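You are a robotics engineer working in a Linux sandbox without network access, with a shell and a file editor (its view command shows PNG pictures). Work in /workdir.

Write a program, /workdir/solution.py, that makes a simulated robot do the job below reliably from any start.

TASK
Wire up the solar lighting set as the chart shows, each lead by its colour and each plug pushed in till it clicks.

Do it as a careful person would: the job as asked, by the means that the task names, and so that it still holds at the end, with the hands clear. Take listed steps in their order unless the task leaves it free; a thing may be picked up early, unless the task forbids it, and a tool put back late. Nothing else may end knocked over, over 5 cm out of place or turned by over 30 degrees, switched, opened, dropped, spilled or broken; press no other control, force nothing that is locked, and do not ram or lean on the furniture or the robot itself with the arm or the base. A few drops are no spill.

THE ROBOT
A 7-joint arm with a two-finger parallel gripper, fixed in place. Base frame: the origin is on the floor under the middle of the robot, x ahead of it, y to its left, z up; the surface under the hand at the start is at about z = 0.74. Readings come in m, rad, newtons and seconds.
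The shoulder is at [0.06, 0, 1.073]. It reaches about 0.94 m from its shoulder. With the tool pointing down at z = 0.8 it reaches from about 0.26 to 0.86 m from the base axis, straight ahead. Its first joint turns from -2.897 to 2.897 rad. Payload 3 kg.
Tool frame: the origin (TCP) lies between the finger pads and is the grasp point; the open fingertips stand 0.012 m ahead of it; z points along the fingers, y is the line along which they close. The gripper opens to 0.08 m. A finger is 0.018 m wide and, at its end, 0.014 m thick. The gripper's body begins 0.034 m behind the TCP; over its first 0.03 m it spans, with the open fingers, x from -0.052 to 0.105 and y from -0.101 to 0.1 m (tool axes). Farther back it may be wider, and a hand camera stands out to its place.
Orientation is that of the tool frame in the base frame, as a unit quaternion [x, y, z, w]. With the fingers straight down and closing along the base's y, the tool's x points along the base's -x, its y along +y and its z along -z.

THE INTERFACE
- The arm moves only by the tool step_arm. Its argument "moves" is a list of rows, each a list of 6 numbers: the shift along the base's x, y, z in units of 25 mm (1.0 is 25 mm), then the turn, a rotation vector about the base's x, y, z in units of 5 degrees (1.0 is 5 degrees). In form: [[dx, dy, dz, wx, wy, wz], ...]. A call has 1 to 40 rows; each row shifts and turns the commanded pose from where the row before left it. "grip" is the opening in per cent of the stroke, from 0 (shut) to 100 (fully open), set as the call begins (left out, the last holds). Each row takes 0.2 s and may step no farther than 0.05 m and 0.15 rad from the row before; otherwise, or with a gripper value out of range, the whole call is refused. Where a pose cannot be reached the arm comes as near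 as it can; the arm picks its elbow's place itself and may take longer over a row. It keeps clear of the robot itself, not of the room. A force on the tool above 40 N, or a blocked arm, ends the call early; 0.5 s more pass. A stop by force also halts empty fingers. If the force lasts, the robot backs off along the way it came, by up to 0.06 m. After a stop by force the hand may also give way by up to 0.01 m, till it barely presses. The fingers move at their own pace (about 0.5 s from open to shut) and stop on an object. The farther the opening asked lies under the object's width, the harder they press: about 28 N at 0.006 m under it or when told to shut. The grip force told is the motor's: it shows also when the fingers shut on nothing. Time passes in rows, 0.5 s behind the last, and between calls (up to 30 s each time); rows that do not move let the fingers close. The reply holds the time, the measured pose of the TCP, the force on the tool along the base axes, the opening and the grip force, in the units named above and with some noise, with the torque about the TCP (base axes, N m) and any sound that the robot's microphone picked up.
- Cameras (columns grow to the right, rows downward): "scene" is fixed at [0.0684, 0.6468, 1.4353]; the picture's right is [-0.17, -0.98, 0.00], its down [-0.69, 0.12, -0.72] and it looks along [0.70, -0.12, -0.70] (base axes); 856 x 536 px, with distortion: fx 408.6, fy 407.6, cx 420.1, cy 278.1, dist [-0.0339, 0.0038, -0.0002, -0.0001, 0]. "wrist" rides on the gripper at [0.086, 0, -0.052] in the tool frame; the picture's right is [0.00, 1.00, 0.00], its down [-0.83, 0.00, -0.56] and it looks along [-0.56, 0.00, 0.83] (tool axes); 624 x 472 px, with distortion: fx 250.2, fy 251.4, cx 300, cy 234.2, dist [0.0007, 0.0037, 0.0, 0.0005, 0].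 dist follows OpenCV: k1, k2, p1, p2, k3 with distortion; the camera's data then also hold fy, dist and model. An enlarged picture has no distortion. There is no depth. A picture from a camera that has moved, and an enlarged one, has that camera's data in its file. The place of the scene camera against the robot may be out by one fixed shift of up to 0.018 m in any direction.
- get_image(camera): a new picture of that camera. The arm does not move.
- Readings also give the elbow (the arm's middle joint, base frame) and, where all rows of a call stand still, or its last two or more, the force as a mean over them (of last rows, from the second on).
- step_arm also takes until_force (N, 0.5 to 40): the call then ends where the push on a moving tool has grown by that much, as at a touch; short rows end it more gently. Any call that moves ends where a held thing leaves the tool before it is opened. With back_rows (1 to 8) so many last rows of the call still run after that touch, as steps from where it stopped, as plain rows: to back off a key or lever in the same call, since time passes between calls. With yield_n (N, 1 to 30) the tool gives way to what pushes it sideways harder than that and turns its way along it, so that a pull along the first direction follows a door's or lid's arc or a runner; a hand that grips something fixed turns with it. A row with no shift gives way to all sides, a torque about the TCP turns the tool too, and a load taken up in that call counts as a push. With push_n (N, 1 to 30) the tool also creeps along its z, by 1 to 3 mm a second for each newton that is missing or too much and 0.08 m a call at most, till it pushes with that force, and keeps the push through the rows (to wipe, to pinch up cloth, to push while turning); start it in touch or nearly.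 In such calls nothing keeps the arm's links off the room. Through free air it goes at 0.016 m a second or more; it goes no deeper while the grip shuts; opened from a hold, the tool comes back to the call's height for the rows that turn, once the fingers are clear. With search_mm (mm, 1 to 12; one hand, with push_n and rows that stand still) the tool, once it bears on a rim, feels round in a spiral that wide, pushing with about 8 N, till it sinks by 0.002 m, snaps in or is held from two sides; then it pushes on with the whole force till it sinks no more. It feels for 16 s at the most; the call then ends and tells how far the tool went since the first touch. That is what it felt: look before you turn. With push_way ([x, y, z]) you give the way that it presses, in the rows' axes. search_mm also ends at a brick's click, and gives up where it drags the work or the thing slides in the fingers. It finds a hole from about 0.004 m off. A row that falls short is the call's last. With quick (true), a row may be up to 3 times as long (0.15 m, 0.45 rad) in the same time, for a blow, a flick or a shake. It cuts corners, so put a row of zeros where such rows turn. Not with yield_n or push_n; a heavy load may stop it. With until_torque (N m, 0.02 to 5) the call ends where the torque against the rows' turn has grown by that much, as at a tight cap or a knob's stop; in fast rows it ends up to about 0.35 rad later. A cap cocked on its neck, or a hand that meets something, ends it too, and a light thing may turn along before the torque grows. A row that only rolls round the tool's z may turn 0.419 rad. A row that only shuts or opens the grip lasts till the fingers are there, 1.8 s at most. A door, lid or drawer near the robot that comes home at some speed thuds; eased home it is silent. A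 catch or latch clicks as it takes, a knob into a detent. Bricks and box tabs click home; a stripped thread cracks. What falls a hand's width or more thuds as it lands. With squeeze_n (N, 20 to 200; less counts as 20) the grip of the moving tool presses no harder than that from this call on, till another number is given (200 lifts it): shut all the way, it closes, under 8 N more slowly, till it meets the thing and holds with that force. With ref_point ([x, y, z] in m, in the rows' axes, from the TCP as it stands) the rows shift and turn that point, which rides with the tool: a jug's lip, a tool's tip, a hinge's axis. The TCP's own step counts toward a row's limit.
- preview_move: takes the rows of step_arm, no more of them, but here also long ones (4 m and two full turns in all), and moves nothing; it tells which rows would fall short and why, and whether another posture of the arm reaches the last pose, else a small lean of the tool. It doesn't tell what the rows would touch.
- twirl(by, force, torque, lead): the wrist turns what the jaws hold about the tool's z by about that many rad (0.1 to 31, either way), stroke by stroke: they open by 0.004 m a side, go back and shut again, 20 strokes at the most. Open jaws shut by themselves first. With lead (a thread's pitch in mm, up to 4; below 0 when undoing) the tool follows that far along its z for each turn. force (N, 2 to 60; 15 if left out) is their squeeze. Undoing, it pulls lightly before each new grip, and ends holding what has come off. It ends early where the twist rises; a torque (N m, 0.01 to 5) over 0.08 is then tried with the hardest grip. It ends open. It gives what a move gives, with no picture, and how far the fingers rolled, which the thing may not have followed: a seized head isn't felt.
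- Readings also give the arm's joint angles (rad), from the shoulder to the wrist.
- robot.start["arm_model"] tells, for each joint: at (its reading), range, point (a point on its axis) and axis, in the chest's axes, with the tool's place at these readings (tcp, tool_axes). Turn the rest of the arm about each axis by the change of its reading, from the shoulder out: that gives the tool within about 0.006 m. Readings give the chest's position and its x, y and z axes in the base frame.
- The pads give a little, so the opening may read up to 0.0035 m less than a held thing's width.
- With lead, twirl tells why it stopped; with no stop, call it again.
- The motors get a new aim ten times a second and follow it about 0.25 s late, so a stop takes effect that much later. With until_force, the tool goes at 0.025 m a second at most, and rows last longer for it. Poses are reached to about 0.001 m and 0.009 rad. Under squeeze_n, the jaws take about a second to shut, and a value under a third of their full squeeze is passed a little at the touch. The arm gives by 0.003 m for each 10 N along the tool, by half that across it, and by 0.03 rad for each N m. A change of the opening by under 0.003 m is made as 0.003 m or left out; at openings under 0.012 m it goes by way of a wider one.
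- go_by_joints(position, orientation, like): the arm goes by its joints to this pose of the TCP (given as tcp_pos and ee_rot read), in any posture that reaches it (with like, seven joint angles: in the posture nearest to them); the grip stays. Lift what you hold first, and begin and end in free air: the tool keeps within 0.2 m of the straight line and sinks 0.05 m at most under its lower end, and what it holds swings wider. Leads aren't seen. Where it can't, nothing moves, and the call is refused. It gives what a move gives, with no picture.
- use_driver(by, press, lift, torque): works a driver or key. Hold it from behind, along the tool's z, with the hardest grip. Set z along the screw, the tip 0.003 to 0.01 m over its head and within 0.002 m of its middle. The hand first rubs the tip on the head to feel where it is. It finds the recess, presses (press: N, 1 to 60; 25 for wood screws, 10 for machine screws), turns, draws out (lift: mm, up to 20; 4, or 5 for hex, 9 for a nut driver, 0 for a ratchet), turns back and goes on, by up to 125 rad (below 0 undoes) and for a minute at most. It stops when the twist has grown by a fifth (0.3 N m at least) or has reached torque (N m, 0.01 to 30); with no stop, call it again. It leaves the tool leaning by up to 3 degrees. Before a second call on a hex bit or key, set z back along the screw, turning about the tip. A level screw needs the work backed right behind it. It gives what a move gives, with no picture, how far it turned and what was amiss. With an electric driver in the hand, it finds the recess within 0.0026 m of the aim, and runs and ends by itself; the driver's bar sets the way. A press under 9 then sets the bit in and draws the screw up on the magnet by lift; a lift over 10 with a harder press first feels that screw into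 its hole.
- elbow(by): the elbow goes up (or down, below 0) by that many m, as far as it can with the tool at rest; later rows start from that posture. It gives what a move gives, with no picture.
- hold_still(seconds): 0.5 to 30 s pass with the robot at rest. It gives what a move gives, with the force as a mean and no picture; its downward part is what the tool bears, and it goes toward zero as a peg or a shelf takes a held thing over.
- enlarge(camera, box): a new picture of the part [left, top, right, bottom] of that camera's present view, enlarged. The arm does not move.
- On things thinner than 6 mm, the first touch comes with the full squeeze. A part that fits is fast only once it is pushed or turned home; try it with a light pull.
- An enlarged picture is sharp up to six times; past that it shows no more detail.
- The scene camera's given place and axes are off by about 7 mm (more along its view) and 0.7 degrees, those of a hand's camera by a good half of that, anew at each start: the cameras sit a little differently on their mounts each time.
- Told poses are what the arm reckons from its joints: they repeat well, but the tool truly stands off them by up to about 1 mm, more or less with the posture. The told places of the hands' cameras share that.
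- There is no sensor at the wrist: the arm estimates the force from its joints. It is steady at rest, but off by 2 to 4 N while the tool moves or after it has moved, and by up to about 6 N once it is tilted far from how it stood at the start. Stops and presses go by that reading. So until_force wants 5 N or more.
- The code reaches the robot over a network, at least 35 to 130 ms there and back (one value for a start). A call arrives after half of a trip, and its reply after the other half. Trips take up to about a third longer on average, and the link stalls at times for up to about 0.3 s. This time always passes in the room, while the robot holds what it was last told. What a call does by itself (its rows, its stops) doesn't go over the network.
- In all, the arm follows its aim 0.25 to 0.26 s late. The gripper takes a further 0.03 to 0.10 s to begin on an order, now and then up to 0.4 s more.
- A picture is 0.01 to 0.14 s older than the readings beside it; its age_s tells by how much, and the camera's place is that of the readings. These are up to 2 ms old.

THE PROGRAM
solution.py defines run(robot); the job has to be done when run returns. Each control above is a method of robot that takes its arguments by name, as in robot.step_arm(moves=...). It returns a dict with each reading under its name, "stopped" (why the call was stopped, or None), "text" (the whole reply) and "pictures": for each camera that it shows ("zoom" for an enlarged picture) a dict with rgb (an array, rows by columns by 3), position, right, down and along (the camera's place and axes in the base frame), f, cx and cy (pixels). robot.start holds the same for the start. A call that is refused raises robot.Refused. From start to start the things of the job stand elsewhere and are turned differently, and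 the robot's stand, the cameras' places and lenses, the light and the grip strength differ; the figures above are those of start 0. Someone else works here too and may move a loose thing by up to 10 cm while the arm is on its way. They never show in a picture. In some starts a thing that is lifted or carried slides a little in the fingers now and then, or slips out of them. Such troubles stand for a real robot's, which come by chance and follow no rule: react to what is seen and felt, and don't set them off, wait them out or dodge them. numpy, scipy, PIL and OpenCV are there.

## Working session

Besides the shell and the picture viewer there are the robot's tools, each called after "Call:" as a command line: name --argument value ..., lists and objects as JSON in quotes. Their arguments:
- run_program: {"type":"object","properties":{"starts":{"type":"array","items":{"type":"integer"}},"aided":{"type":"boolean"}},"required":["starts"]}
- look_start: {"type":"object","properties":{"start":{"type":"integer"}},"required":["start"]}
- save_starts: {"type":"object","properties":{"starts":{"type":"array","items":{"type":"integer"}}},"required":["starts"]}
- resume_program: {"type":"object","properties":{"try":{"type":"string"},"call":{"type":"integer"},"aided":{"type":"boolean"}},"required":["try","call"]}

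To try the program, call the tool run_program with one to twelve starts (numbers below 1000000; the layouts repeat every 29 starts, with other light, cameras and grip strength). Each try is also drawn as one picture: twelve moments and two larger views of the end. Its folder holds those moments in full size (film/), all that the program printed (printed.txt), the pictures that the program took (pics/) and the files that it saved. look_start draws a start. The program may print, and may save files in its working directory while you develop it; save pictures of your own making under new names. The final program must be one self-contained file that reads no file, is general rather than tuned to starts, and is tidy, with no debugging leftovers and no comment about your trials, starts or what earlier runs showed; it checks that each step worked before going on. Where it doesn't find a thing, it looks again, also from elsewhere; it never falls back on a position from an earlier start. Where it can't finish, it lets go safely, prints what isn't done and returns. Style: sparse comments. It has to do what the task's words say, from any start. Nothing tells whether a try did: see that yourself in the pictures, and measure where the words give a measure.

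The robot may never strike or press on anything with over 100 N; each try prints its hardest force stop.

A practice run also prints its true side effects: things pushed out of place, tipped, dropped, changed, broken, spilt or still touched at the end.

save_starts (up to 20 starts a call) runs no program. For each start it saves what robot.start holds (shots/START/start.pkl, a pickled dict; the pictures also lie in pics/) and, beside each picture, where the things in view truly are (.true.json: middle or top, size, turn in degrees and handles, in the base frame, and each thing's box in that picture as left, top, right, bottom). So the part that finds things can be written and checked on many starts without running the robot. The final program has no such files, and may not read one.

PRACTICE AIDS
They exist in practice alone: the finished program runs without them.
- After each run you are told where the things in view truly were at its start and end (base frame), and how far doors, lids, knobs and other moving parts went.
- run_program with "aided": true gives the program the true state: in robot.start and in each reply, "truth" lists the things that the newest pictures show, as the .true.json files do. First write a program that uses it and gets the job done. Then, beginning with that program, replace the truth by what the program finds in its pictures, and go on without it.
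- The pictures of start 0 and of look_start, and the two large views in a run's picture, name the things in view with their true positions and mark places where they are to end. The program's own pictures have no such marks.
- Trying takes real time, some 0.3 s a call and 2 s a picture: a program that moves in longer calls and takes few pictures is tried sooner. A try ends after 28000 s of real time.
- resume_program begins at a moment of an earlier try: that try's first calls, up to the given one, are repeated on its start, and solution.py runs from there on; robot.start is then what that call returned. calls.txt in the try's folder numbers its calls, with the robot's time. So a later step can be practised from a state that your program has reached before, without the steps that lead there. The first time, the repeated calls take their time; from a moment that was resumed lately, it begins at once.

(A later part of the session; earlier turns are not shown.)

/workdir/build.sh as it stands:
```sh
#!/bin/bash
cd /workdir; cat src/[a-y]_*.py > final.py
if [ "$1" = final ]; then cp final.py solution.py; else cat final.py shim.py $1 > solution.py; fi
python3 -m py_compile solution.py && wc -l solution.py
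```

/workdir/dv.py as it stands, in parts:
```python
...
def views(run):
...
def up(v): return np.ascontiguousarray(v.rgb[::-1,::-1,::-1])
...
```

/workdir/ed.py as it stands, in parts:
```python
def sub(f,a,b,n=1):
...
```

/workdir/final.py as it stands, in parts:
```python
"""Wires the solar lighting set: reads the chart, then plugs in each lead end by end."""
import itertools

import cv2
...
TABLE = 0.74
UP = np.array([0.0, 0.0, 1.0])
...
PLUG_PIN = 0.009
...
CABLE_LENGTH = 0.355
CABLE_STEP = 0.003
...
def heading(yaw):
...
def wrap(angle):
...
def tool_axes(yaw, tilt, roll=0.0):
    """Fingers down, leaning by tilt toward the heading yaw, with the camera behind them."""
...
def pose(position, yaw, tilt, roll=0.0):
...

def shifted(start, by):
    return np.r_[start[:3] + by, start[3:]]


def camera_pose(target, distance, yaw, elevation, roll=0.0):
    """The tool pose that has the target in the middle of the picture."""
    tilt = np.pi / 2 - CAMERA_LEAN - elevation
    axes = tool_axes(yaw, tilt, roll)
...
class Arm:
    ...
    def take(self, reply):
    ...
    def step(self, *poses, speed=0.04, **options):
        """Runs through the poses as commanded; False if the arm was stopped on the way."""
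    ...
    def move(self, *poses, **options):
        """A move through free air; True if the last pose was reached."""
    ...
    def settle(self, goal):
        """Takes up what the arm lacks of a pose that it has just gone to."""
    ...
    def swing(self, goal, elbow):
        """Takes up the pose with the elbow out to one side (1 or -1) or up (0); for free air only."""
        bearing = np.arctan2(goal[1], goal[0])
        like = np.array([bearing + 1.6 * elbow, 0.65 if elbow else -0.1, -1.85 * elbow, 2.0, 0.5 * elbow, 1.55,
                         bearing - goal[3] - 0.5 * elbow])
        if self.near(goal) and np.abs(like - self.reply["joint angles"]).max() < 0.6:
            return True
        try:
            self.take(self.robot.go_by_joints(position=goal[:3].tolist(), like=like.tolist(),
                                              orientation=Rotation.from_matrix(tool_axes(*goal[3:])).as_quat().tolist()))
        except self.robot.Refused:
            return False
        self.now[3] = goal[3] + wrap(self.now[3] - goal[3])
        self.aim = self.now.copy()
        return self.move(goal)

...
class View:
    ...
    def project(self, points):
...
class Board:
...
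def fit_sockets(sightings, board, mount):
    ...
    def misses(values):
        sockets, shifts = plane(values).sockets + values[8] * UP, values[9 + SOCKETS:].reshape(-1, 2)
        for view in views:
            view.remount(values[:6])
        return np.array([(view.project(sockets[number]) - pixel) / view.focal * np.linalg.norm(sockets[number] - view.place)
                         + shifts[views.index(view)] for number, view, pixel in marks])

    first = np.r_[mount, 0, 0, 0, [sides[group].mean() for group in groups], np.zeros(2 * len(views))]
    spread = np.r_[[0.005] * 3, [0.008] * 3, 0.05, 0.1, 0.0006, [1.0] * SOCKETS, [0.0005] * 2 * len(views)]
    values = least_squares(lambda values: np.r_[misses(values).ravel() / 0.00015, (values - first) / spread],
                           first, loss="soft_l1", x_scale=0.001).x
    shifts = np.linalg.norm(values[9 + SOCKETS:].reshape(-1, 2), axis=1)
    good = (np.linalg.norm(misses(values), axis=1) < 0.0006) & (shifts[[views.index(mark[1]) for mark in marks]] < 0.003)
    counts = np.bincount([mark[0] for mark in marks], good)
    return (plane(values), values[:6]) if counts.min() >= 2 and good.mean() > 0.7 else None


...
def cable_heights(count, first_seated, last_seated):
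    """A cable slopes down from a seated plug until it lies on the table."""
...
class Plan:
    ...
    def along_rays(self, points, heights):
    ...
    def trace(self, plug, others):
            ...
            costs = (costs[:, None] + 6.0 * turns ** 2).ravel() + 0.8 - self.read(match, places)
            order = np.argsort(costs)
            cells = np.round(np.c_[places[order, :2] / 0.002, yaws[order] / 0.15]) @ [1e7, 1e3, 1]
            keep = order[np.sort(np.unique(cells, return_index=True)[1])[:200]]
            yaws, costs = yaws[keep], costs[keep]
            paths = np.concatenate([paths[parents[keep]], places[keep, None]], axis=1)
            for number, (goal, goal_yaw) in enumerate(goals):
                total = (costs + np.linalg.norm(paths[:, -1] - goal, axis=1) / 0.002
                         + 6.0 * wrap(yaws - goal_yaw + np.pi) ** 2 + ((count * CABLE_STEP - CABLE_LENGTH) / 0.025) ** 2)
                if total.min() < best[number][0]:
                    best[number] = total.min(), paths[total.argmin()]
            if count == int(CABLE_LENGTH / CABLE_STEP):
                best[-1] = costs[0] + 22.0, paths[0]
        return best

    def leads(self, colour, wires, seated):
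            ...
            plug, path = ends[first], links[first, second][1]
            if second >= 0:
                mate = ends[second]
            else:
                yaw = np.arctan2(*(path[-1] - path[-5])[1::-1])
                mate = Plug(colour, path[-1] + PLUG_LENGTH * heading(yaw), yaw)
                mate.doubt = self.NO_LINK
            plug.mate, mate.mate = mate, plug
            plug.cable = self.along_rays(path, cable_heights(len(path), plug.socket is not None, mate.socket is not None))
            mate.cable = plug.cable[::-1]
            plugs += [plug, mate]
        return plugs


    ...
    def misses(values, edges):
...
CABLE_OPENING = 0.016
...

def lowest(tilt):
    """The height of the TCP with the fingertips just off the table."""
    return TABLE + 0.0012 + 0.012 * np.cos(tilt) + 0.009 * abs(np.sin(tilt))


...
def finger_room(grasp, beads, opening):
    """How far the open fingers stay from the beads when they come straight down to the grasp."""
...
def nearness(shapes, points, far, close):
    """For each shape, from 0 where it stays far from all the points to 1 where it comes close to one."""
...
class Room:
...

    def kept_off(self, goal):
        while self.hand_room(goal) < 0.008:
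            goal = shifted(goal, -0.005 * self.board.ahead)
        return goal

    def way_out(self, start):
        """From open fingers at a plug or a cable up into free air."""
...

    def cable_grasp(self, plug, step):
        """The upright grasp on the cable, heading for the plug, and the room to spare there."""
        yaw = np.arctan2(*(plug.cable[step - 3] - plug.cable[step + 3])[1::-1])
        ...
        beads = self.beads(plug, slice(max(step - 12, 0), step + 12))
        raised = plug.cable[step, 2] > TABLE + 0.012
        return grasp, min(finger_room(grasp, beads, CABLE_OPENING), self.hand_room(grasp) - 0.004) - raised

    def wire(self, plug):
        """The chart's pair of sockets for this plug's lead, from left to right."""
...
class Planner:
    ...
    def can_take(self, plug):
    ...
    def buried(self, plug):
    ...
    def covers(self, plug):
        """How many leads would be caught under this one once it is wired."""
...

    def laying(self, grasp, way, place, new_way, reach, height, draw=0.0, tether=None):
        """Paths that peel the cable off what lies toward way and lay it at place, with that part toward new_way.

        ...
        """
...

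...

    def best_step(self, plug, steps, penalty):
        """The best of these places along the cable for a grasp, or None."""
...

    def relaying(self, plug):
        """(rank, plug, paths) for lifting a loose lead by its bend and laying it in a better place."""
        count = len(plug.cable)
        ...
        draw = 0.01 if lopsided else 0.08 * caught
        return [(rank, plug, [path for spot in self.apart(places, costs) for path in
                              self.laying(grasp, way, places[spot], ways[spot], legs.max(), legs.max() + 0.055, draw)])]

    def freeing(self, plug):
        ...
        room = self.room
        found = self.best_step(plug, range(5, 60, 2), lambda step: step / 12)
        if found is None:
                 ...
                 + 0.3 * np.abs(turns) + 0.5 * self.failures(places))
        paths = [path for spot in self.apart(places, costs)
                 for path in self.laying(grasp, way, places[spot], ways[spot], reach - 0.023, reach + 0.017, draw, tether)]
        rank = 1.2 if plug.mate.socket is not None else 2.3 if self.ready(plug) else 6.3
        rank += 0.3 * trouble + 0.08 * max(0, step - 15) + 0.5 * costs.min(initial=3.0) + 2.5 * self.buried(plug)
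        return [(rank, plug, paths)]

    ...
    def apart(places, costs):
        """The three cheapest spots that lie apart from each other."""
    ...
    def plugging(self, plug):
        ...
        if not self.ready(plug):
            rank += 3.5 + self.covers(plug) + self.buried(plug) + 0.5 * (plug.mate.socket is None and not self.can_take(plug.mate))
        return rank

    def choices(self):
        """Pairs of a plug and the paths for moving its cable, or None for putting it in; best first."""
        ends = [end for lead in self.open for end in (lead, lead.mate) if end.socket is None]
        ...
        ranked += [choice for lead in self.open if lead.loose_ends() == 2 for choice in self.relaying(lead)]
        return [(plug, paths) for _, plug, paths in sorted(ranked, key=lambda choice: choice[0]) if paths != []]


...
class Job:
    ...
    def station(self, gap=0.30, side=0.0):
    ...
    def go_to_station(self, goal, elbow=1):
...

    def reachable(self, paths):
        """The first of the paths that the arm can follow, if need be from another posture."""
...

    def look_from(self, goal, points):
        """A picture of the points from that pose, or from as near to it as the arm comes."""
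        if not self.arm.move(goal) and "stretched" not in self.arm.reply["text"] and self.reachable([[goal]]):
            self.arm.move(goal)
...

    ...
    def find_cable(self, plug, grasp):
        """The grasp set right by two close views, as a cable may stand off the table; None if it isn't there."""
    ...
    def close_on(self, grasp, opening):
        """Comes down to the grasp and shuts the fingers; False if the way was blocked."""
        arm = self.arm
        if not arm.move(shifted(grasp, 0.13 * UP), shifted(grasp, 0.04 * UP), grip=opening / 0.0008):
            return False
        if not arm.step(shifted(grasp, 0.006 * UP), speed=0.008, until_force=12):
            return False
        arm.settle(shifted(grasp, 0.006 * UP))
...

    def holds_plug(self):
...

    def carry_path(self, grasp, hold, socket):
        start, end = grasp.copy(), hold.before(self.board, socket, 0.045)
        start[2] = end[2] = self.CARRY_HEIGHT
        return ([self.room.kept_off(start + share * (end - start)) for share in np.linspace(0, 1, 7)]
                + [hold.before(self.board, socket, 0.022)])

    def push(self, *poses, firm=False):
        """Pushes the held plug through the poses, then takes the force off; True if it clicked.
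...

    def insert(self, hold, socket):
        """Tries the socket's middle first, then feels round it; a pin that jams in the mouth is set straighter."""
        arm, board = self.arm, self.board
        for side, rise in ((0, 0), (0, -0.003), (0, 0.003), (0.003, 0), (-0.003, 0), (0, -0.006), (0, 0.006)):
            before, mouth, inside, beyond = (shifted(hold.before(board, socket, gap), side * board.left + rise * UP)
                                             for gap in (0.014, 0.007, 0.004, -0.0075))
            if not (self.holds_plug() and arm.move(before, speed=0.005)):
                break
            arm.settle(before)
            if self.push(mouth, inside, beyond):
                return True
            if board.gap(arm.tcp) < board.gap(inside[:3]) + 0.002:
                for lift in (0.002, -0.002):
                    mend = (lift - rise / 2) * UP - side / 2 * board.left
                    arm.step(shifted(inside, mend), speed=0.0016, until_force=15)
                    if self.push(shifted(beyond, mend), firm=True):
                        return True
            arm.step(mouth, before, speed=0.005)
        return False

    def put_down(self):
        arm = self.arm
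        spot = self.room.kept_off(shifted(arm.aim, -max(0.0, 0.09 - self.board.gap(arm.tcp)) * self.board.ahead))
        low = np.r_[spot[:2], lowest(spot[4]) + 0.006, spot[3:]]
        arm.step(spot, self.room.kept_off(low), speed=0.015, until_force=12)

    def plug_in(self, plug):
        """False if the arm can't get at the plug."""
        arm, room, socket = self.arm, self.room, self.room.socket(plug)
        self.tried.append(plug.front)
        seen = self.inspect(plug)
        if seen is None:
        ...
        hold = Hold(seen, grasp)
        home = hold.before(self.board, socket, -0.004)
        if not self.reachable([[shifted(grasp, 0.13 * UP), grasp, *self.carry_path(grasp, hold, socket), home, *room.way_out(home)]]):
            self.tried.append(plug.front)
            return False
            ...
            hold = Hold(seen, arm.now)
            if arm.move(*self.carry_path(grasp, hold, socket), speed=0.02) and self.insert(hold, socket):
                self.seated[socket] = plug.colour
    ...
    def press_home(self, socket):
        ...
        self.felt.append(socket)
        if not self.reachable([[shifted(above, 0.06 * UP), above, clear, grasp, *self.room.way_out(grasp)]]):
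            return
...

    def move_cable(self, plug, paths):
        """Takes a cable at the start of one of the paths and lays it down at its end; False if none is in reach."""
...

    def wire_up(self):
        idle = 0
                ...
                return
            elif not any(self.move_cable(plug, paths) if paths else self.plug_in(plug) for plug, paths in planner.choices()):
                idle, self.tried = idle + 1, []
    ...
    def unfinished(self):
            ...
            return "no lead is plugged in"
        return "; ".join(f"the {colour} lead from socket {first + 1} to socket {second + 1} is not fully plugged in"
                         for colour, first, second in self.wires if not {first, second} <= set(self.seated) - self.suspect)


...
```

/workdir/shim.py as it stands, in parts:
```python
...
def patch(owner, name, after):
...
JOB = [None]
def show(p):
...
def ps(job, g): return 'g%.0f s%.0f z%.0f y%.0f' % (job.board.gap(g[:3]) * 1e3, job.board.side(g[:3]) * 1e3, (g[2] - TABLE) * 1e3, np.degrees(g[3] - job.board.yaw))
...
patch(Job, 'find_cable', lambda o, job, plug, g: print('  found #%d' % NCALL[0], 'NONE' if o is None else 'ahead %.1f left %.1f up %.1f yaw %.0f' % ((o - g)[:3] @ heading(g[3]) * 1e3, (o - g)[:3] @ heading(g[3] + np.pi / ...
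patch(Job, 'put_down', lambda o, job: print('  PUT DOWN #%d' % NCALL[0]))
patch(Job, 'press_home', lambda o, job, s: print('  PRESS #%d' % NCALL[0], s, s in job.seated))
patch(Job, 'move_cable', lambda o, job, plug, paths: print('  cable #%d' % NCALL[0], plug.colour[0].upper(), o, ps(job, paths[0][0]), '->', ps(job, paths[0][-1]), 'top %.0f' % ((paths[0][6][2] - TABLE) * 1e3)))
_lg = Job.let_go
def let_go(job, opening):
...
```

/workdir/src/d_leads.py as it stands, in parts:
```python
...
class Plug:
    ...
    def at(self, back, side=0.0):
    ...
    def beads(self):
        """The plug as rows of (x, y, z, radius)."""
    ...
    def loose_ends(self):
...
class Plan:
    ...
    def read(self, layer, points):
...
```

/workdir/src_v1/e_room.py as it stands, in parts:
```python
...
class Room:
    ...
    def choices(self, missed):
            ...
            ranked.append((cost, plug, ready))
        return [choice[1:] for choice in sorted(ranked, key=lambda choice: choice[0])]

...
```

View /workdir/tmp/a.png

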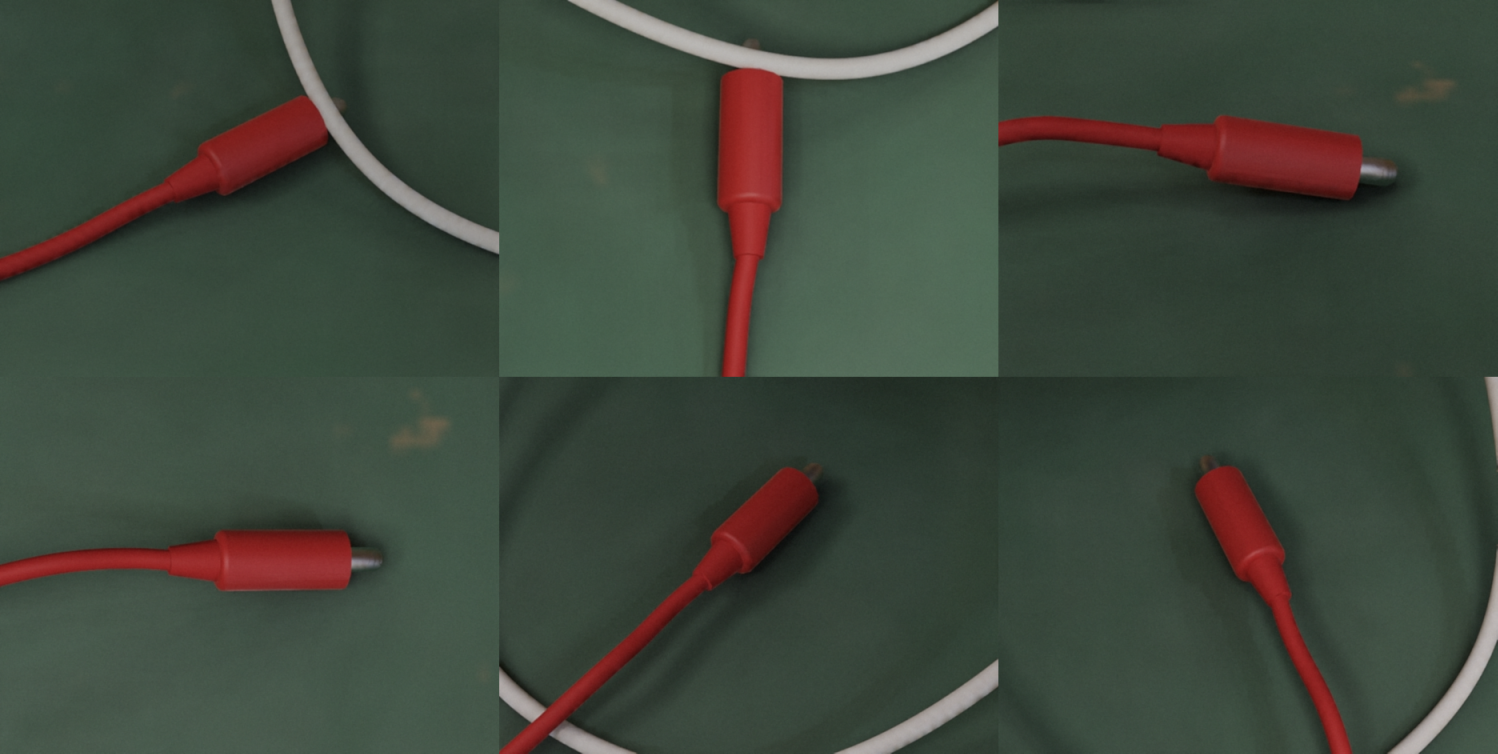

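View /workdir/tmp/b.png

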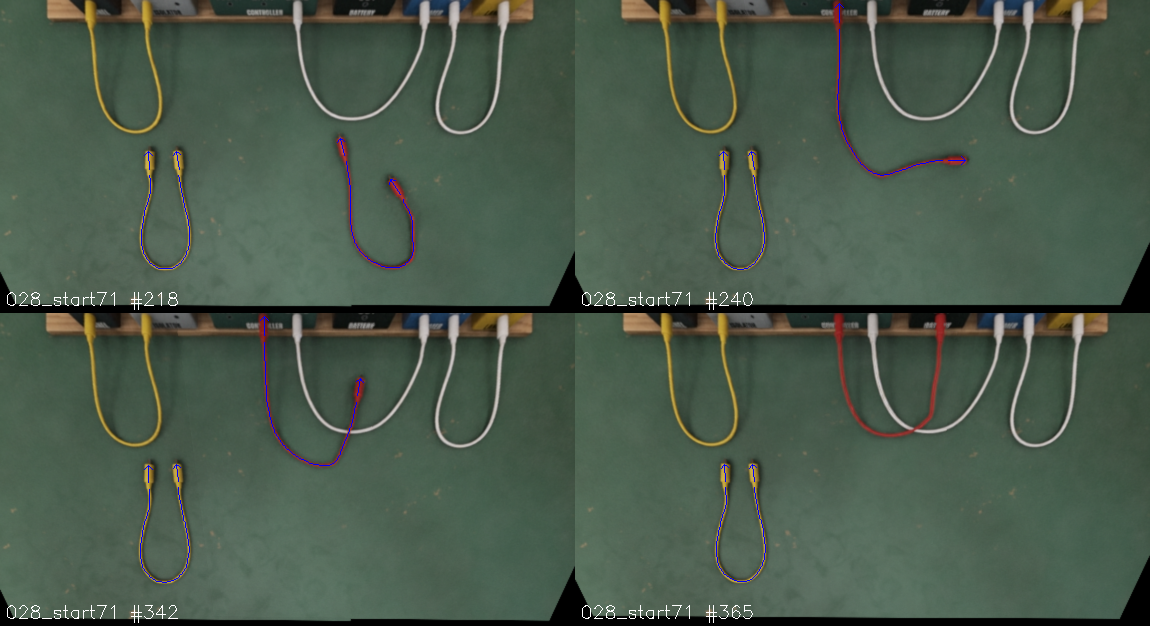

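```bash
cd /workdir && cp -r src src_v3 && cat ed.py && python3 - <<'E'
from ed import *
sub(A,'''def shifted(start, by):
    return np.r_[start[:3] + by, start[3:]]
''','''def shifted(start, by):
    return np.r_[start[:3] + by, start[3:]]


def turned(start, by):
    return np.r_[start[:3], start[3] + by, start[4:]]
''')
sub(A,'import itertools\n','import collections\nimport itertools\n')
sub(E,'''

def lowest(tilt):''','''
# A way to move a cable: the grasp, then the poses that lift it, carry it and set it down.
Laying = collections.namedtuple("Laying", "grasp lift carry lower")


def lowest(tilt):''')
sub(E,'''    def kept_off(self, goal):''','''    def clears(self, path):
        return all(self.hand_room(goal) > 0.002
                   for first, second in zip(path, path[1:]) for goal in np.linspace(first, second, 8))

    def kept_off(self, goal):''')
sub(E,'''    def cable_grasp(self, plug, step):''','''    def pinned(self, plug):
        """Whether a cable may lie across the plug's tip and be lifted with it."""
        tip = plug.at(np.linspace(-PLUG_PIN, 0.012, 8))
        return nearness(tip, self.beads(plug, slice(0, 25)), 0.007, 0.006) > 0

    def cable_grasp(self, plug, step):''')
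sub(E,'''        raised = plug.cable[step, 2] > TABLE + 0.012
        return grasp, min(finger_room(grasp, beads, CABLE_OPENING), self.hand_room(grasp) - 0.004) - raised
''','''        raised = plug.cable[step, 2] > TABLE + 0.012
        hand_room = max(self.hand_room(grasp), self.hand_room(turned(grasp, np.pi)))
        return grasp, min(finger_room(grasp, beads, CABLE_OPENING), hand_room - 0.004) - raised
''')
s=open(E).read()
a=s.index('    def laying(self'); b=s.index('    def best_step(')
s=s[:a]+'''    def layings(self, grasp, way, place, new_way, reach, height, draw=0.0, tether=None):
        """Ways to peel the cable off what lies toward way and lay it at place, with that part toward new_way.

        With draw, it is drawn back that far and lifted straight up.
        tether is a point and the greatest distance from it.
        """
        def allowed(goal):
            radius = np.linalg.norm(goal[:2])
            goal = shifted(goal, goal[:3] * [1, 1, 0] * (np.clip(radius, 0.33, 0.82) / radius - 1))
            if tether:
                offset = goal[:3] - tether[0]
                goal = shifted(goal, offset * min(0.0, tether[1] / np.linalg.norm(offset) - 1))
            return self.room.kept_off(goal)

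        def arc(foot, toward, drag):
            swing = [(reach * (1 - np.cos(angle)) + drag * min(1.0, 2 * angle), (reach + 0.008) * np.sin(angle))
                     for angle in (0.15, 0.5, 0.85, 1.2, np.pi / 2)] + [(reach + drag, height)]
            return [allowed(shifted(foot, forward * toward + up * UP)) for forward, up in swing]

        turn = wrap(np.arctan2(new_way[1], new_way[0]) - np.arctan2(way[1], way[0]))
        midway = grasp[3] + turn / 2 - self.board.yaw
        layings = []
        for half_turns in sorted(np.pi * np.arange(-3, 4), key=lambda angle: abs(midway + angle))[:2]:
            start = turned(grasp, half_turns)
            end = pose(np.r_[place[:2], start[2] + 0.004], start[3] + turn, 0.0)
            lift = arc(shifted(start, -draw * way), np.zeros(3), 0.0) if draw else arc(start, way, 0.0)
            descent = np.array(arc(end, new_way, 0.15 * reach)[::-1] + [shifted(end, 0.003 * UP), end])
            # Leaning over the lead at the end keeps its bend from standing up.
            descent[-4:-1, 5] = -0.27 * new_way @ heading(end[3] + np.pi / 2)
            layings.append(Laying(start, lift, descent[:-3], descent[-3:]))
        return layings

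'''+s[b:]
s=s.replace('(rank, plug, paths) for','(rank, plug, layings) for')
open(E,'w').write(s)
sub(E,'''        return [(rank, plug, [path for spot in self.apart(places, costs) for path in
                              self.laying(grasp, way, places[spot], ways[spot], legs.max(), legs.max() + 0.055, draw)])]
''','''        layings = [laying for spot in self.apart(places, costs) for laying in
                   self.layings(grasp, way, places[spot], ways[spot], legs.max(), legs.max() + 0.055, draw)]
        return [(rank, plug, layings)]
''')
sub(E,'''        paths = [path for spot in self.apart(places, costs)
                 for path in self.laying(grasp, way, places[spot], ways[spot], reach - 0.023, reach + 0.017, draw, tether)]
''','''        layings = [laying for spot in self.apart(places, costs) for laying in
                   self.layings(grasp, way, places[spot], ways[spot], reach - 0.023, reach + 0.017, draw, tether)]
''')
sub(E,'        return [(rank, plug, paths)]','        return [(rank, plug, layings)]')
sub(E,'range(5, 60, 2), lambda step: step / 12)','range(5, min(60, len(plug.cable) - 5), 2), lambda step: step / 12)')
sub(E,'''        """Pairs of a plug and the paths for moving its cable, or None for putting it in; best first."""''','''        """Pairs of a plug and the ways to move its cable, or None for putting it in; best first."""''')
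sub(E,'''        return [(plug, paths) for _, plug, paths in sorted(ranked, key=lambda choice: choice[0]) if paths != []]''',
'''        return [choice[1:] for choice in sorted(ranked, key=lambda choice: choice[0])]''')

s=open(F).read()
a=s.index('    def reachable(self'); b=s.index('    def look_from(')
s=s[:a]+'''    def first_reachable(self, paths):
        """The number of the first path that the arm can follow, if need be from another posture; else None."""
        for elbow in (None, 1, -1, 0):
            if elbow is None or self.go_to_station(self.station(), elbow):
                too_far = True
                for number, path in enumerate(paths):
                    hindrance = self.arm.hindrance(*path)
                    if not hindrance:
                        return number
                    too_far &= "stretched" in hindrance
                if too_far:
                    break
        return None

    def can_reach(self, *path):
        return self.first_reachable([path]) is not None

'''+s[b:]
a=s.index('    def move_cable(self'); b=s.index('    def wire_up(')
s=s[:a]+'''    def move_cable(self, plug, layings):
        """Moves the plug's cable in one of these ways; False if the arm can follow none."""
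        arm, room = self.arm, self.room
        layings = [way for way in layings if room.clears([way.grasp, *way.lift, *way.carry, *way.lower])]
        number = self.first_reachable([[shifted(way.grasp, 0.13 * UP), way.grasp, *way.lift, *way.carry, *way.lower,
                                        *room.way_out(way.lower[-1])] for way in layings])
        if number is None:
            return False
        planned, lift, carry, lower = layings[number]
        self.tried += [planned[:3], lower[-1][:3]]
        grasp = self.find_cable(plug, planned)
        if grasp is None or room.hand_room(grasp) < 0.002:
            return True
        lift = [room.kept_off(np.r_[goal[:2], max(goal[2], grasp[2]), grasp[3:]]) for goal in lift]
        if self.close_on(grasp, CABLE_OPENING) and 0.0012 < arm.width < 0.0055:
            self.relaid.append(room.wire(plug))
            tether = {"until_force": 10} if plug.loose_ends() == 1 else {}
            if arm.step(*lift, speed=0.02, until_force=10) and arm.step(*carry, speed=0.02, **tether):
                arm.step(*lower, speed=0.005, until_force=10)
            else:
                arm.step(shifted(grasp, 0.008 * UP), speed=0.005, until_force=10)
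        self.let_go(CABLE_OPENING)
        return True

'''+s[b:]
open(F,'w').write(s)
sub(F,'and self.reachable([[goal]]):','and self.can_reach(goal):')
sub(F,'''        if not self.reachable([[shifted(above, 0.06 * UP), above, clear, grasp, *self.room.way_out(grasp)]]):''',
'''        if not self.can_reach(shifted(above, 0.06 * UP), above, clear, grasp, *self.room.way_out(grasp)):''')
sub(F,'''        home = hold.before(self.board, socket, -0.004)
        if not self.reachable([[shifted(grasp, 0.13 * UP), grasp, *self.carry_path(grasp, hold, socket), home, *room.way_out(home)]]):
''','''        home, draw = hold.before(self.board, socket, -0.004), 0.025 * room.pinned(plug)
        if not self.can_reach(shifted(grasp, 0.13 * UP), grasp, *self.carry_path(grasp, hold, socket, draw),
                              home, *room.way_out(home)):
''')
sub(F,'self.carry_path(grasp, hold, socket), speed=0.02)','self.carry_path(grasp, hold, socket, draw), speed=0.02)')
sub(F,'''    def carry_path(self, grasp, hold, socket):
        start, end = grasp.copy(), hold.before(self.board, socket, 0.045)
        start[2] = end[2] = self.CARRY_HEIGHT
        return ([self.room.kept_off(start + share * (end - start)) for share in np.linspace(0, 1, 7)]
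                + [hold.before(self.board, socket, 0.022)])
''','''    def carry_path(self, grasp, hold, socket, draw):
        """From the grasp to before the socket; the plug is first drawn back by draw."""
        drawn = shifted(grasp, 0.002 * UP - draw * heading(grasp[3]))
        start, end = drawn.copy(), hold.before(self.board, socket, 0.045)
        start[2] = end[2] = self.CARRY_HEIGHT
        path = [drawn] * (draw > 0) + list(np.linspace(start, end, 7))
        return [self.room.kept_off(goal) for goal in path] + [hold.before(self.board, socket, 0.022)]
''')
sub(F,'''        if not arm.move(shifted(grasp, 0.13 * UP), shifted(grasp, 0.04 * UP), grip=opening / 0.0008):
            return False
        if not arm.step(shifted(grasp, 0.006 * UP), speed=0.008, until_force=12):
''','''        if not arm.move(shifted(grasp, 0.13 * UP), grip=opening / 0.0008):
            return False
        if not arm.step(shifted(grasp, 0.006 * UP), speed=0.008, until_force=12):
''')
s=open(F).read()
a=s.index('    def insert(self'); b=s.index('    def put_down(')
s=s[:a]+'''    def insert(self, hold, socket):
        """Tries the socket's middle first, then feels round it; a pin that jams in the mouth is set straighter.

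        It gives up once the hand gets nearly all the way without a click, as the plug has then slid in the fingers.
        """
        arm, board = self.arm, self.board

        def short_of(goal):
            return (goal[:3] - arm.tcp) @ board.ahead

        for side, rise in ((0, 0), (0, -0.003), (0, 0.003), (0.003, 0), (-0.003, 0), (0, -0.006), (0, 0.006)):
            before, mouth, inside, beyond = (shifted(hold.before(board, socket, gap), side * board.left + rise * UP)
                                             for gap in (0.014, 0.007, 0.004, -0.0075))
            if not (self.holds_plug() and arm.move(before, speed=0.005)):
                break
            arm.settle(before)
            if self.push(mouth, inside, beyond):
                return True
            for lift in (0.002, -0.002):
                if short_of(inside) < 0.002 and short_of(beyond) > 0.004:
                    mend = (lift - rise / 2) * UP - side / 2 * board.left
                    arm.step(shifted(inside, mend), speed=0.0016, until_force=15)
                    if self.push(shifted(beyond, mend), firm=True):
                        return True
            slid = short_of(beyond) <= 0.004
            arm.step(mouth, before, speed=0.005)
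            if slid:
                break
        return False

'''+s[b:]
open(F,'w').write(s)
sub(F,'''            elif not any(self.move_cable(plug, paths) if paths else self.plug_in(plug) for plug, paths in planner.choices()):''',
'''            elif not any(self.plug_in(plug) if layings is None else self.move_cable(plug, layings)
                         for plug, layings in planner.choices()):''')
s=open('shim.py').read()
s=s.replace("o, ps(job, paths[0][0]), '->', ps(job, paths[0][-1]), 'top %.0f' % ((paths[0][6][2] - TABLE) * 1e3)))","o, *((ps(job, paths[0].grasp), '->', ps(job, paths[0].lower[-1]), 'top %.0f' % ((paths[0].lift[-1][2] - TABLE) * 1e3)) if paths else ())))")
s=s.replace("patch(Job, 'put_down'","patch(Room, 'pinned', lambda o, room, plug: o and print('  PINNED #%d' % NCALL[0], show(plug)))\npatch(Room, 'clears', lambda o, room, path: o or print('  not clear', ps(JOB[0], path[0]), ps(JOB[0], path[-1])))\npatch(Job, 'put_down'")
open('shim.py','w').write(s)
E
./build.sh; cat t19.py; awk 'length>120{print FILENAME":"FNR": "length}' src/*.py
```

```text
def sub(f,a,b,n=1):
    s=open(f).read(); assert s.count(a)>=1,(f,a); open(f,'w').write(s.replace(a,b) if n==0 else s.replace(a,b,n))
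def between(f,a,b,new):
    s=open(f).read(); i=s.index(a); j=s.index(b,i) if b else len(s); open(f,'w').write(s[:i]+new+s[j:])
A='src/a_base.py'; B='src/b_board.py'; C='src/c_chart.py'; D='src/d_leads.py'; E='src/e_room.py'; F='src/f_job.py'
1547 solution.py
# t19.py run call [run call ...]: planner choices drawn on the survey (re-traced)
import sys,time
from dv import *
ims=[]; args=sys.argv[1:]
while args:
    R=Run(args[0]); call=int(args[1]); args=args[2:]; b=R.board
    e=[e for e in R.surveys if e[1]==call][0]; P=R.plan(call); seated=e[2]
    home=lambda s:Plug(seated[s],b.sockets[s],b.yaw,socket=s)
    ps=[]
    for c in COLOURS: ps+=P.leads(c,[w[1:] for w in R.wires if w[0]==c],[home(s) for s in seated if seated[s]==c])
    t=time.time(); pl=Planner(Room(b,R.wires,seated,ps),P,[],[]); ch=pl.choices(); t=time.time()-t
    im=draw_plan(P,ps); im[np.ascontiguousarray(P.table[:400,::-1][:,160:1160])<.5]+=np.uint8(40)
    px=lambda p:(int(1319-160-((p-P.origin)@P.frame[1])/P.PIXEL),int((p-P.origin)@P.frame[0]/P.PIXEL))
    for k,(c,pp) in enumerate(ch[:3]):
        if not pp: cv2.putText(im,str(k),px(c.front),0,.9,(255,255,0),2)
        else:
            p=pp[0]; cv2.polylines(im,[np.array([px(q[:3]) for q in p])],False,(0,128+127*(k==0),255*(k>0)),1+(k==0)); cv2.putText(im,str(k),px(p[0][:3]),0,.9,(0,255,0),2); cv2.circle(im,px(p[-1][:3]),5,(0,255,0),-1)
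    cv2.putText(im,'%s %d n=%d %.1fs'%(R.dir[5:],call,len(ps),t),(10,385),0,.8,(255,255,255),2); ims.append(im)
mont(ims,3 if len(ims)>4 else 2,'tmp/a.png',.55 if len(ims)>4 else .75)
src/a_base.py:156: 121
src/b_board.py:137: 124
src/b_board.py:145: 121
src/d_leads.py:173: 121
src/d_leads.py:209: 122
src/e_room.py:371: 131
src/f_job.py:332: 123
```

```bash
cd /workdir && python3 - <<'E'
from ed import *
sub(A,'''        try:
            self.take(self.robot.go_by_joints(position=goal[:3].tolist(), like=like.tolist(),
                                              orientation=Rotation.from_matrix(tool_axes(*goal[3:])).as_quat().tolist()))
''','''        orientation = Rotation.from_matrix(tool_axes(*goal[3:])).as_quat().tolist()
        try:
            self.take(self.robot.go_by_joints(position=goal[:3].tolist(), orientation=orientation, like=like.tolist()))
''')
sub(B,'''        return np.array([(view.project(sockets[number]) - pixel) / view.focal * np.linalg.norm(sockets[number] - view.place)
                         + shifts[views.index(view)] for number, view, pixel in marks])
''','''        return np.array([(view.project(sockets[number]) - pixel) / view.focal
                         * np.linalg.norm(sockets[number] - view.place) + shifts[views.index(view)]
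                         for number, view, pixel in marks])
''')
sub(B,'''    good = (np.linalg.norm(misses(values), axis=1) < 0.0006) & (shifts[[views.index(mark[1]) for mark in marks]] < 0.003)
''','''    steady = shifts[[views.index(mark[1]) for mark in marks]] < 0.003
    good = steady & (np.linalg.norm(misses(values), axis=1) < 0.0006)
''')
sub(D,'''                         + 6.0 * wrap(yaws - goal_yaw + np.pi) ** 2 + ((count * CABLE_STEP - CABLE_LENGTH) / 0.025) ** 2)
''','''                         + 6.0 * wrap(yaws - goal_yaw + np.pi) ** 2
                         + ((count * CABLE_STEP - CABLE_LENGTH) / 0.025) ** 2)
''')
sub(D,'''            plug.cable = self.along_rays(path, cable_heights(len(path), plug.socket is not None, mate.socket is not None))
''','''            heights = cable_heights(len(path), plug.socket is not None, mate.socket is not None)
            plug.cable = self.along_rays(path, heights)
''')
sub(E,'''            rank += 3.5 + self.covers(plug) + self.buried(plug) + 0.5 * (plug.mate.socket is None and not self.can_take(plug.mate))
''','''            mate_stuck = plug.mate.socket is None and not self.can_take(plug.mate)
            rank += 3.5 + self.covers(plug) + self.buried(plug) + 0.5 * mate_stuck
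''')
sub(F,'''        return "; ".join(f"the {colour} lead from socket {first + 1} to socket {second + 1} is not fully plugged in"
                         for colour, first, second in self.wires if not {first, second} <= set(self.seated) - self.suspect)
''','''        sure = set(self.seated) - self.suspect
        return "; ".join(f"the {colour} lead from socket {first + 1} to socket {second + 1} is not fully plugged in"
                         for colour, first, second in self.wires if not {first, second} <= sure)
''')
s=open('t19.py').read().replace("p=pp[0];","p=[pp[0].grasp,*pp[0].lift,*pp[0].carry,*pp[0].lower];")
open('t19.py','w').write(s)
E
./build.sh; cat mkres.py; python3 -m pyflakes final.py 2>&1 | head; sed -n '160,168p' runs/028_start56/calls.txt; sed -n '296,303p' runs/028_start84/calls.txt;  python3 t19.py 028_start56 167 028_start84 302
```

```text
1553 solution.py
# usage: mkres.py run call [experiment.py] : build solution.py that resumes with the state logged in that run
import sys,subprocess
from dv import *
R=Run(sys.argv[1]); call=int(sys.argv[2])
sv=[e for e in R.surveys if e[1]>=call]
seated=(sv[0] if sv else R.surveys[-1])[2]
pj=json.load(open(R.dir+'/pics/000_wrist.json'))
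s='''
def resumed(robot):
    r=Spy(robot); r.start=dict(robot.start); NCALL[0]=%d
    r.start['pictures']={'wrist':dict(f=%r,cx=%r,cy=%r,rgb=np.zeros((472,624,3)))}
    job=Job(r)
    job.board=Board(np.array(%r),%r,%r); job.board.sockets=np.array(%r)
    job.camera.mount=np.array(%r); job.camera.cloth=np.array(%r); job.wires=%r; job.seated=%r
    LOG.append(('board', dict(job.board.__dict__), job.camera.mount, job.camera.cloth, job.wires))
    return job
def run(robot):
    t=time.time(); job=resumed(robot)
    try: experiment(job)
    except GiveUp as e: print('GiveUp',e)
    finally:
        pickle.dump(LOG, open('log.pkl', 'wb')); print('END seated', sorted(job.seated), 'calls', NCALL[0], 'real %%.0f' %% (time.time() - t))
def experiment(job): job.wire_up()
'''%(call,pj['f'],pj['cx'],pj['cy'],R.board.middle.tolist(),float(R.board.yaw),float(R.board.length),R.board.sockets.tolist(),R.mount.tolist(),R.cloth.tolist(),R.wires,seated)
if len(sys.argv)>3: s+=open(sys.argv[3]).read()
open('tmp/res.py','w').write(s); subprocess.run(['./build.sh','tmp/res.py'])
python3.13: No module named pyflakes
160 283.4 s step_arm
161 284.3 s step_arm
162 285.5 s step_arm
163 288.5 s step_arm
164 288.6 s preview_move
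165 292.0 s step_arm
166 292.0 s enlarge
167 292.1 s enlarge
168 296.4 s preview_move
296 521.9 s step_arm
297 522.0 s preview_move
298 524.2 s step_arm
299 526.2 s go_by_joints
300 527.0 s step_arm
301 527.1 s enlarge
302 527.3 s enlarge
303 531.5 s step_arm
```

Call:
run_program --starts '[56,84,54,71,85,59,61,62,63,64,65,69]' --aided true

```text
start 56: the program crashed; ended at 61 s after 37 calls; force stops 0; side effects: none; picture: runs/029_start56/film.png
truly, at the start (base frame, m): yellow lead middle [0.505, -0.356, 0.744]; yellow plug middle [0.605, -0.29, 0.746], turned -70.0 degrees; yellow plug middle [0.609, -0.371, 0.747], turned -77.0 degrees; yellow lead middle [0.465, 0.03, 0.743]; yellow plug middle [0.558, 0.094, 0.746], turned -76.0 degrees; yellow plug middle [0.577, 0.017, 0.746], turned -76.0 degrees; red lead middle [0.569, -0.173, 0.743]; red plug middle [0.668, -0.112, 0.746], turned -79.0 degrees; red plug middle [0.676, -0.191, 0.746], turned -79.0 degrees; white lead middle [0.573, -0.422, 0.743]; white plug middle [0.686, -0.426, 0.746], turned -113.0 degrees; white plug middle [0.655, -0.499, 0.746], turned -112.0 degrees; white lead middle [0.584, -0.177, 0.745]; white plug middle [0.695, -0.154, 0.746], turned -99.0 degrees; white plug middle [0.682, -0.231, 0.746], turned -98.0 degrees
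truly, at the end (base frame, m): yellow lead middle [0.505, -0.356, 0.744]; yellow plug middle [0.605, -0.29, 0.746], turned -70.0 degrees; yellow plug middle [0.609, -0.371, 0.747], turned -77.0 degrees; yellow lead middle [0.465, 0.03, 0.743]; yellow plug middle [0.558, 0.094, 0.746], turned -76.0 degrees; yellow plug middle [0.577, 0.017, 0.746], turned -76.0 degrees; red lead middle [0.569, -0.173, 0.743]; red plug middle [0.668, -0.112, 0.746], turned -79.0 degrees; white lead middle [0.573, -0.422, 0.743]; white plug middle [0.686, -0.426, 0.746], turned -113.0 degrees; white plug middle [0.655, -0.499, 0.746], turned -112.0 degrees; white lead middle [0.584, -0.177, 0.745]; white plug middle [0.695, -0.154, 0.746], turned -99.0 degrees
                                                                                                                                                                                                                                                                                                                                                                                                                                                                                                                                                                                                                                                                                                                                                                                                                                                                                                                                                                                                                                                                                                           
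END seated [] calls 37 real 101
Traceback (most recent call last):
  File "solution.py", line 1550, in run
    try: _run(Spy(robot))
         ~~~~^^^^^^^^^^^^
  File "solution.py", line 1467, in run
    job.wire_up()
    ~~~~~~~~~~~^^
  File "solution.py", line 1446, in wire_up
    elif not any(self.plug_in(plug) if layings is None else self.move_cable(plug, layings)
             ~~~^^^^^^^^^^^^^^^^^^^^^^^^^^^^^^^^^^^^^^^^^^^^^^^^^^^^^^^^^^^^^^^^^^^^^^^^^^
  File "solution.py", line 1446, in <genexpr>
    elif not any(self.plug_in(plug) if layings is None else self.move_cable(plug, layings)
                 ~~~~~~~~~~~~^^^^^^
  File "solution.py", line 1382, in plug_in
    if not self.can_reach(shifted(grasp, 0.13 * UP), grasp, *self.carry_path(grasp, hold, socket, draw),
                                                             ~~~~~~~~~~~~~~~^^^^^^^^^^^^^^^^^^^^^^^^^^^
  File "solution.py", line 1319, in carry_path
    path = [drawn] * (draw > 0) + list(np.linspace(start, end, 7))
           ~~~~~~~~^~~~~~~~~~~~
TypeError: can't multiply sequence by non-int of type 'numpy.bool'

start 84: the program crashed; ended at 60 s after 40 calls; force stops 0; side effects: none; picture: runs/029_start84/film.png
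truly, at the start (base frame, m): yellow lead middle [0.592, 0.192, 0.745]; yellow plug middle [0.643, 0.29, 0.75], turned -50.0 degrees; yellow plug middle [0.706, 0.224, 0.746], turned -57.0 degrees; yellow lead middle [0.369, 0.453, 0.743]; yellow plug middle [0.359, 0.567, 0.746], turned -14.0 degrees; yellow plug middle [0.427, 0.543, 0.747], turned -10.0 degrees; red lead middle [0.437, 0.451, 0.744]; red plug middle [0.503, 0.541, 0.746], turned -55.0 degrees; red plug middle [0.547, 0.476, 0.746], turned -60.0 degrees; white lead middle [0.732, 0.104, 0.743]; white plug middle [0.797, 0.196, 0.746], turned -56.0 degrees; white plug middle [0.841, 0.13, 0.746], turned -56.0 degrees; white lead middle [0.579, 0.266, 0.743]; white plug middle [0.59, 0.378, 0.746], turned -26.0 degrees; white plug middle [0.661, 0.343, 0.746], turned -27.0 degrees
truly, at the end (base frame, m): yellow lead middle [0.592, 0.192, 0.745]; yellow plug middle [0.643, 0.29, 0.75], turned -50.0 degrees; yellow plug middle [0.706, 0.224, 0.746], turned -57.0 degrees; yellow lead middle [0.369, 0.453, 0.743]; yellow plug middle [0.359, 0.567, 0.746], turned -14.0 degrees; yellow plug middle [0.427, 0.543, 0.747], turned -10.0 degrees; red lead middle [0.437, 0.451, 0.744]; red plug middle [0.503, 0.541, 0.746], turned -55.0 degrees; red plug middle [0.547, 0.476, 0.746], turned -60.0 degrees; white lead middle [0.732, 0.104, 0.743]; white plug middle [0.797, 0.196, 0.746], turned -56.0 degrees; white plug middle [0.841, 0.13, 0.746], turned -56.0 degrees; white lead middle [0.579, 0.266, 0.743]; white plug middle [0.59, 0.378, 0.746], turned -26.0 degrees; white plug middle [0.661, 0.343, 0.746], turned -27.0 degrees; wiring chart middle [0.818, 0.609, 0.873], turned -44.0 degrees
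                                                                                                                                                                                                                                                                                                                                                                                                                                                                                                                                                                                                                                                                                                                                                                                                                                                                                                                                                                                                                                                                                                           
END seated [] calls 40 real 105
Traceback (most recent call last):
  File "solution.py", line 1550, in run
    try: _run(Spy(robot))
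         ~~~~^^^^^^^^^^^^
  File "solution.py", line 1467, in run
    job.wire_up()
    ~~~~~~~~~~~^^
  File "solution.py", line 1446, in wire_up
    elif not any(self.plug_in(plug) if layings is None else self.move_cable(plug, layings)
             ~~~^^^^^^^^^^^^^^^^^^^^^^^^^^^^^^^^^^^^^^^^^^^^^^^^^^^^^^^^^^^^^^^^^^^^^^^^^^
  File "solution.py", line 1446, in <genexpr>
    elif not any(self.plug_in(plug) if layings is None else self.move_cable(plug, layings)
                 ~~~~~~~~~~~~^^^^^^
  File "solution.py", line 1382, in plug_in
    if not self.can_reach(shifted(grasp, 0.13 * UP), grasp, *self.carry_path(grasp, hold, socket, draw),
                                                             ~~~~~~~~~~~~~~~^^^^^^^^^^^^^^^^^^^^^^^^^^^
  File "solution.py", line 1319, in carry_path
    path = [drawn] * (draw > 0) + list(np.linspace(start, end, 7))
           ~~~~~~~~^~~~~~~~~~~~
TypeError: can't multiply sequence by non-int of type 'numpy.bool'

start 54: the program crashed; ended at 62 s after 41 calls; force stops 0; side effects: none; picture: runs/029_start54/film.png
truly, at the start (base frame, m): yellow lead middle [0.497, 0.249, 0.744]; yellow plug middle [0.554, 0.346, 0.747], turned -51.0 degrees; yellow plug middle [0.603, 0.284, 0.746], turned -51.0 degrees; yellow lead middle [0.209, 0.512, 0.743]; yellow plug middle [0.27, 0.606, 0.746], turned -54.0 degrees; yellow plug middle [0.317, 0.542, 0.746], turned -54.0 degrees; red lead middle [0.395, 0.35, 0.743]; red plug middle [0.419, 0.46, 0.746], turned -33.0 degrees; red plug middle [0.486, 0.417, 0.746], turned -33.0 degrees; white lead middle [0.639, 0.196, 0.743]; white plug middle [0.706, 0.286, 0.746], turned -57.0 degrees; white plug middle [0.749, 0.219, 0.746], turned -57.0 degrees;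 white lead middle [0.531, 0.357, 0.743]; white plug middle [0.55, 0.468, 0.746], turned -30.0 degrees; white plug middle [0.619, 0.427, 0.746], turned -30.0 degrees
truly, at the end (base frame, m): yellow lead middle [0.497, 0.249, 0.744]; yellow plug middle [0.554, 0.346, 0.747], turned -51.0 degrees; yellow plug middle [0.603, 0.284, 0.746], turned -51.0 degrees; yellow lead middle [0.209, 0.512, 0.743]; yellow plug middle [0.27, 0.606, 0.746], turned -54.0 degrees; yellow plug middle [0.317, 0.542, 0.746], turned -54.0 degrees; red lead middle [0.395, 0.35, 0.743]; red plug middle [0.419, 0.46, 0.746], turned -33.0 degrees; red plug middle [0.486, 0.417, 0.746], turned -33.0 degrees; white lead middle [0.639, 0.196, 0.743]; white plug middle [0.706, 0.286, 0.746], turned -57.0 degrees; white plug middle [0.749, 0.219, 0.746], turned -57.0 degrees; white lead middle [0.531, 0.357, 0.743]; white plug middle [0.55, 0.468, 0.746], turned -30.0 degrees; white plug middle [0.619, 0.427, 0.746], turned -30.0 degrees; wiring chart middle [0.759, 0.689, 0.873], turned -45.0 degrees
                                                                                                                                                                                                                                                                                                                                                                                                                                                                                                                                                                                                                                                                                                                                                                                                                                                                                                                                                                                                                                                                                                           
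END seated [] calls 41 real 106
Traceback (most recent call last):
  File "solution.py", line 1550, in run
    try: _run(Spy(robot))
         ~~~~^^^^^^^^^^^^
  File "solution.py", line 1467, in run
    job.wire_up()
    ~~~~~~~~~~~^^
  File "solution.py", line 1446, in wire_up
    elif not any(self.plug_in(plug) if layings is None else self.move_cable(plug, layings)
             ~~~^^^^^^^^^^^^^^^^^^^^^^^^^^^^^^^^^^^^^^^^^^^^^^^^^^^^^^^^^^^^^^^^^^^^^^^^^^
  File "solution.py", line 1446, in <genexpr>
    elif not any(self.plug_in(plug) if layings is None else self.move_cable(plug, layings)
                 ~~~~~~~~~~~~^^^^^^
  File "solution.py", line 1382, in plug_in
    if not self.can_reach(shifted(grasp, 0.13 * UP), grasp, *self.carry_path(grasp, hold, socket, draw),
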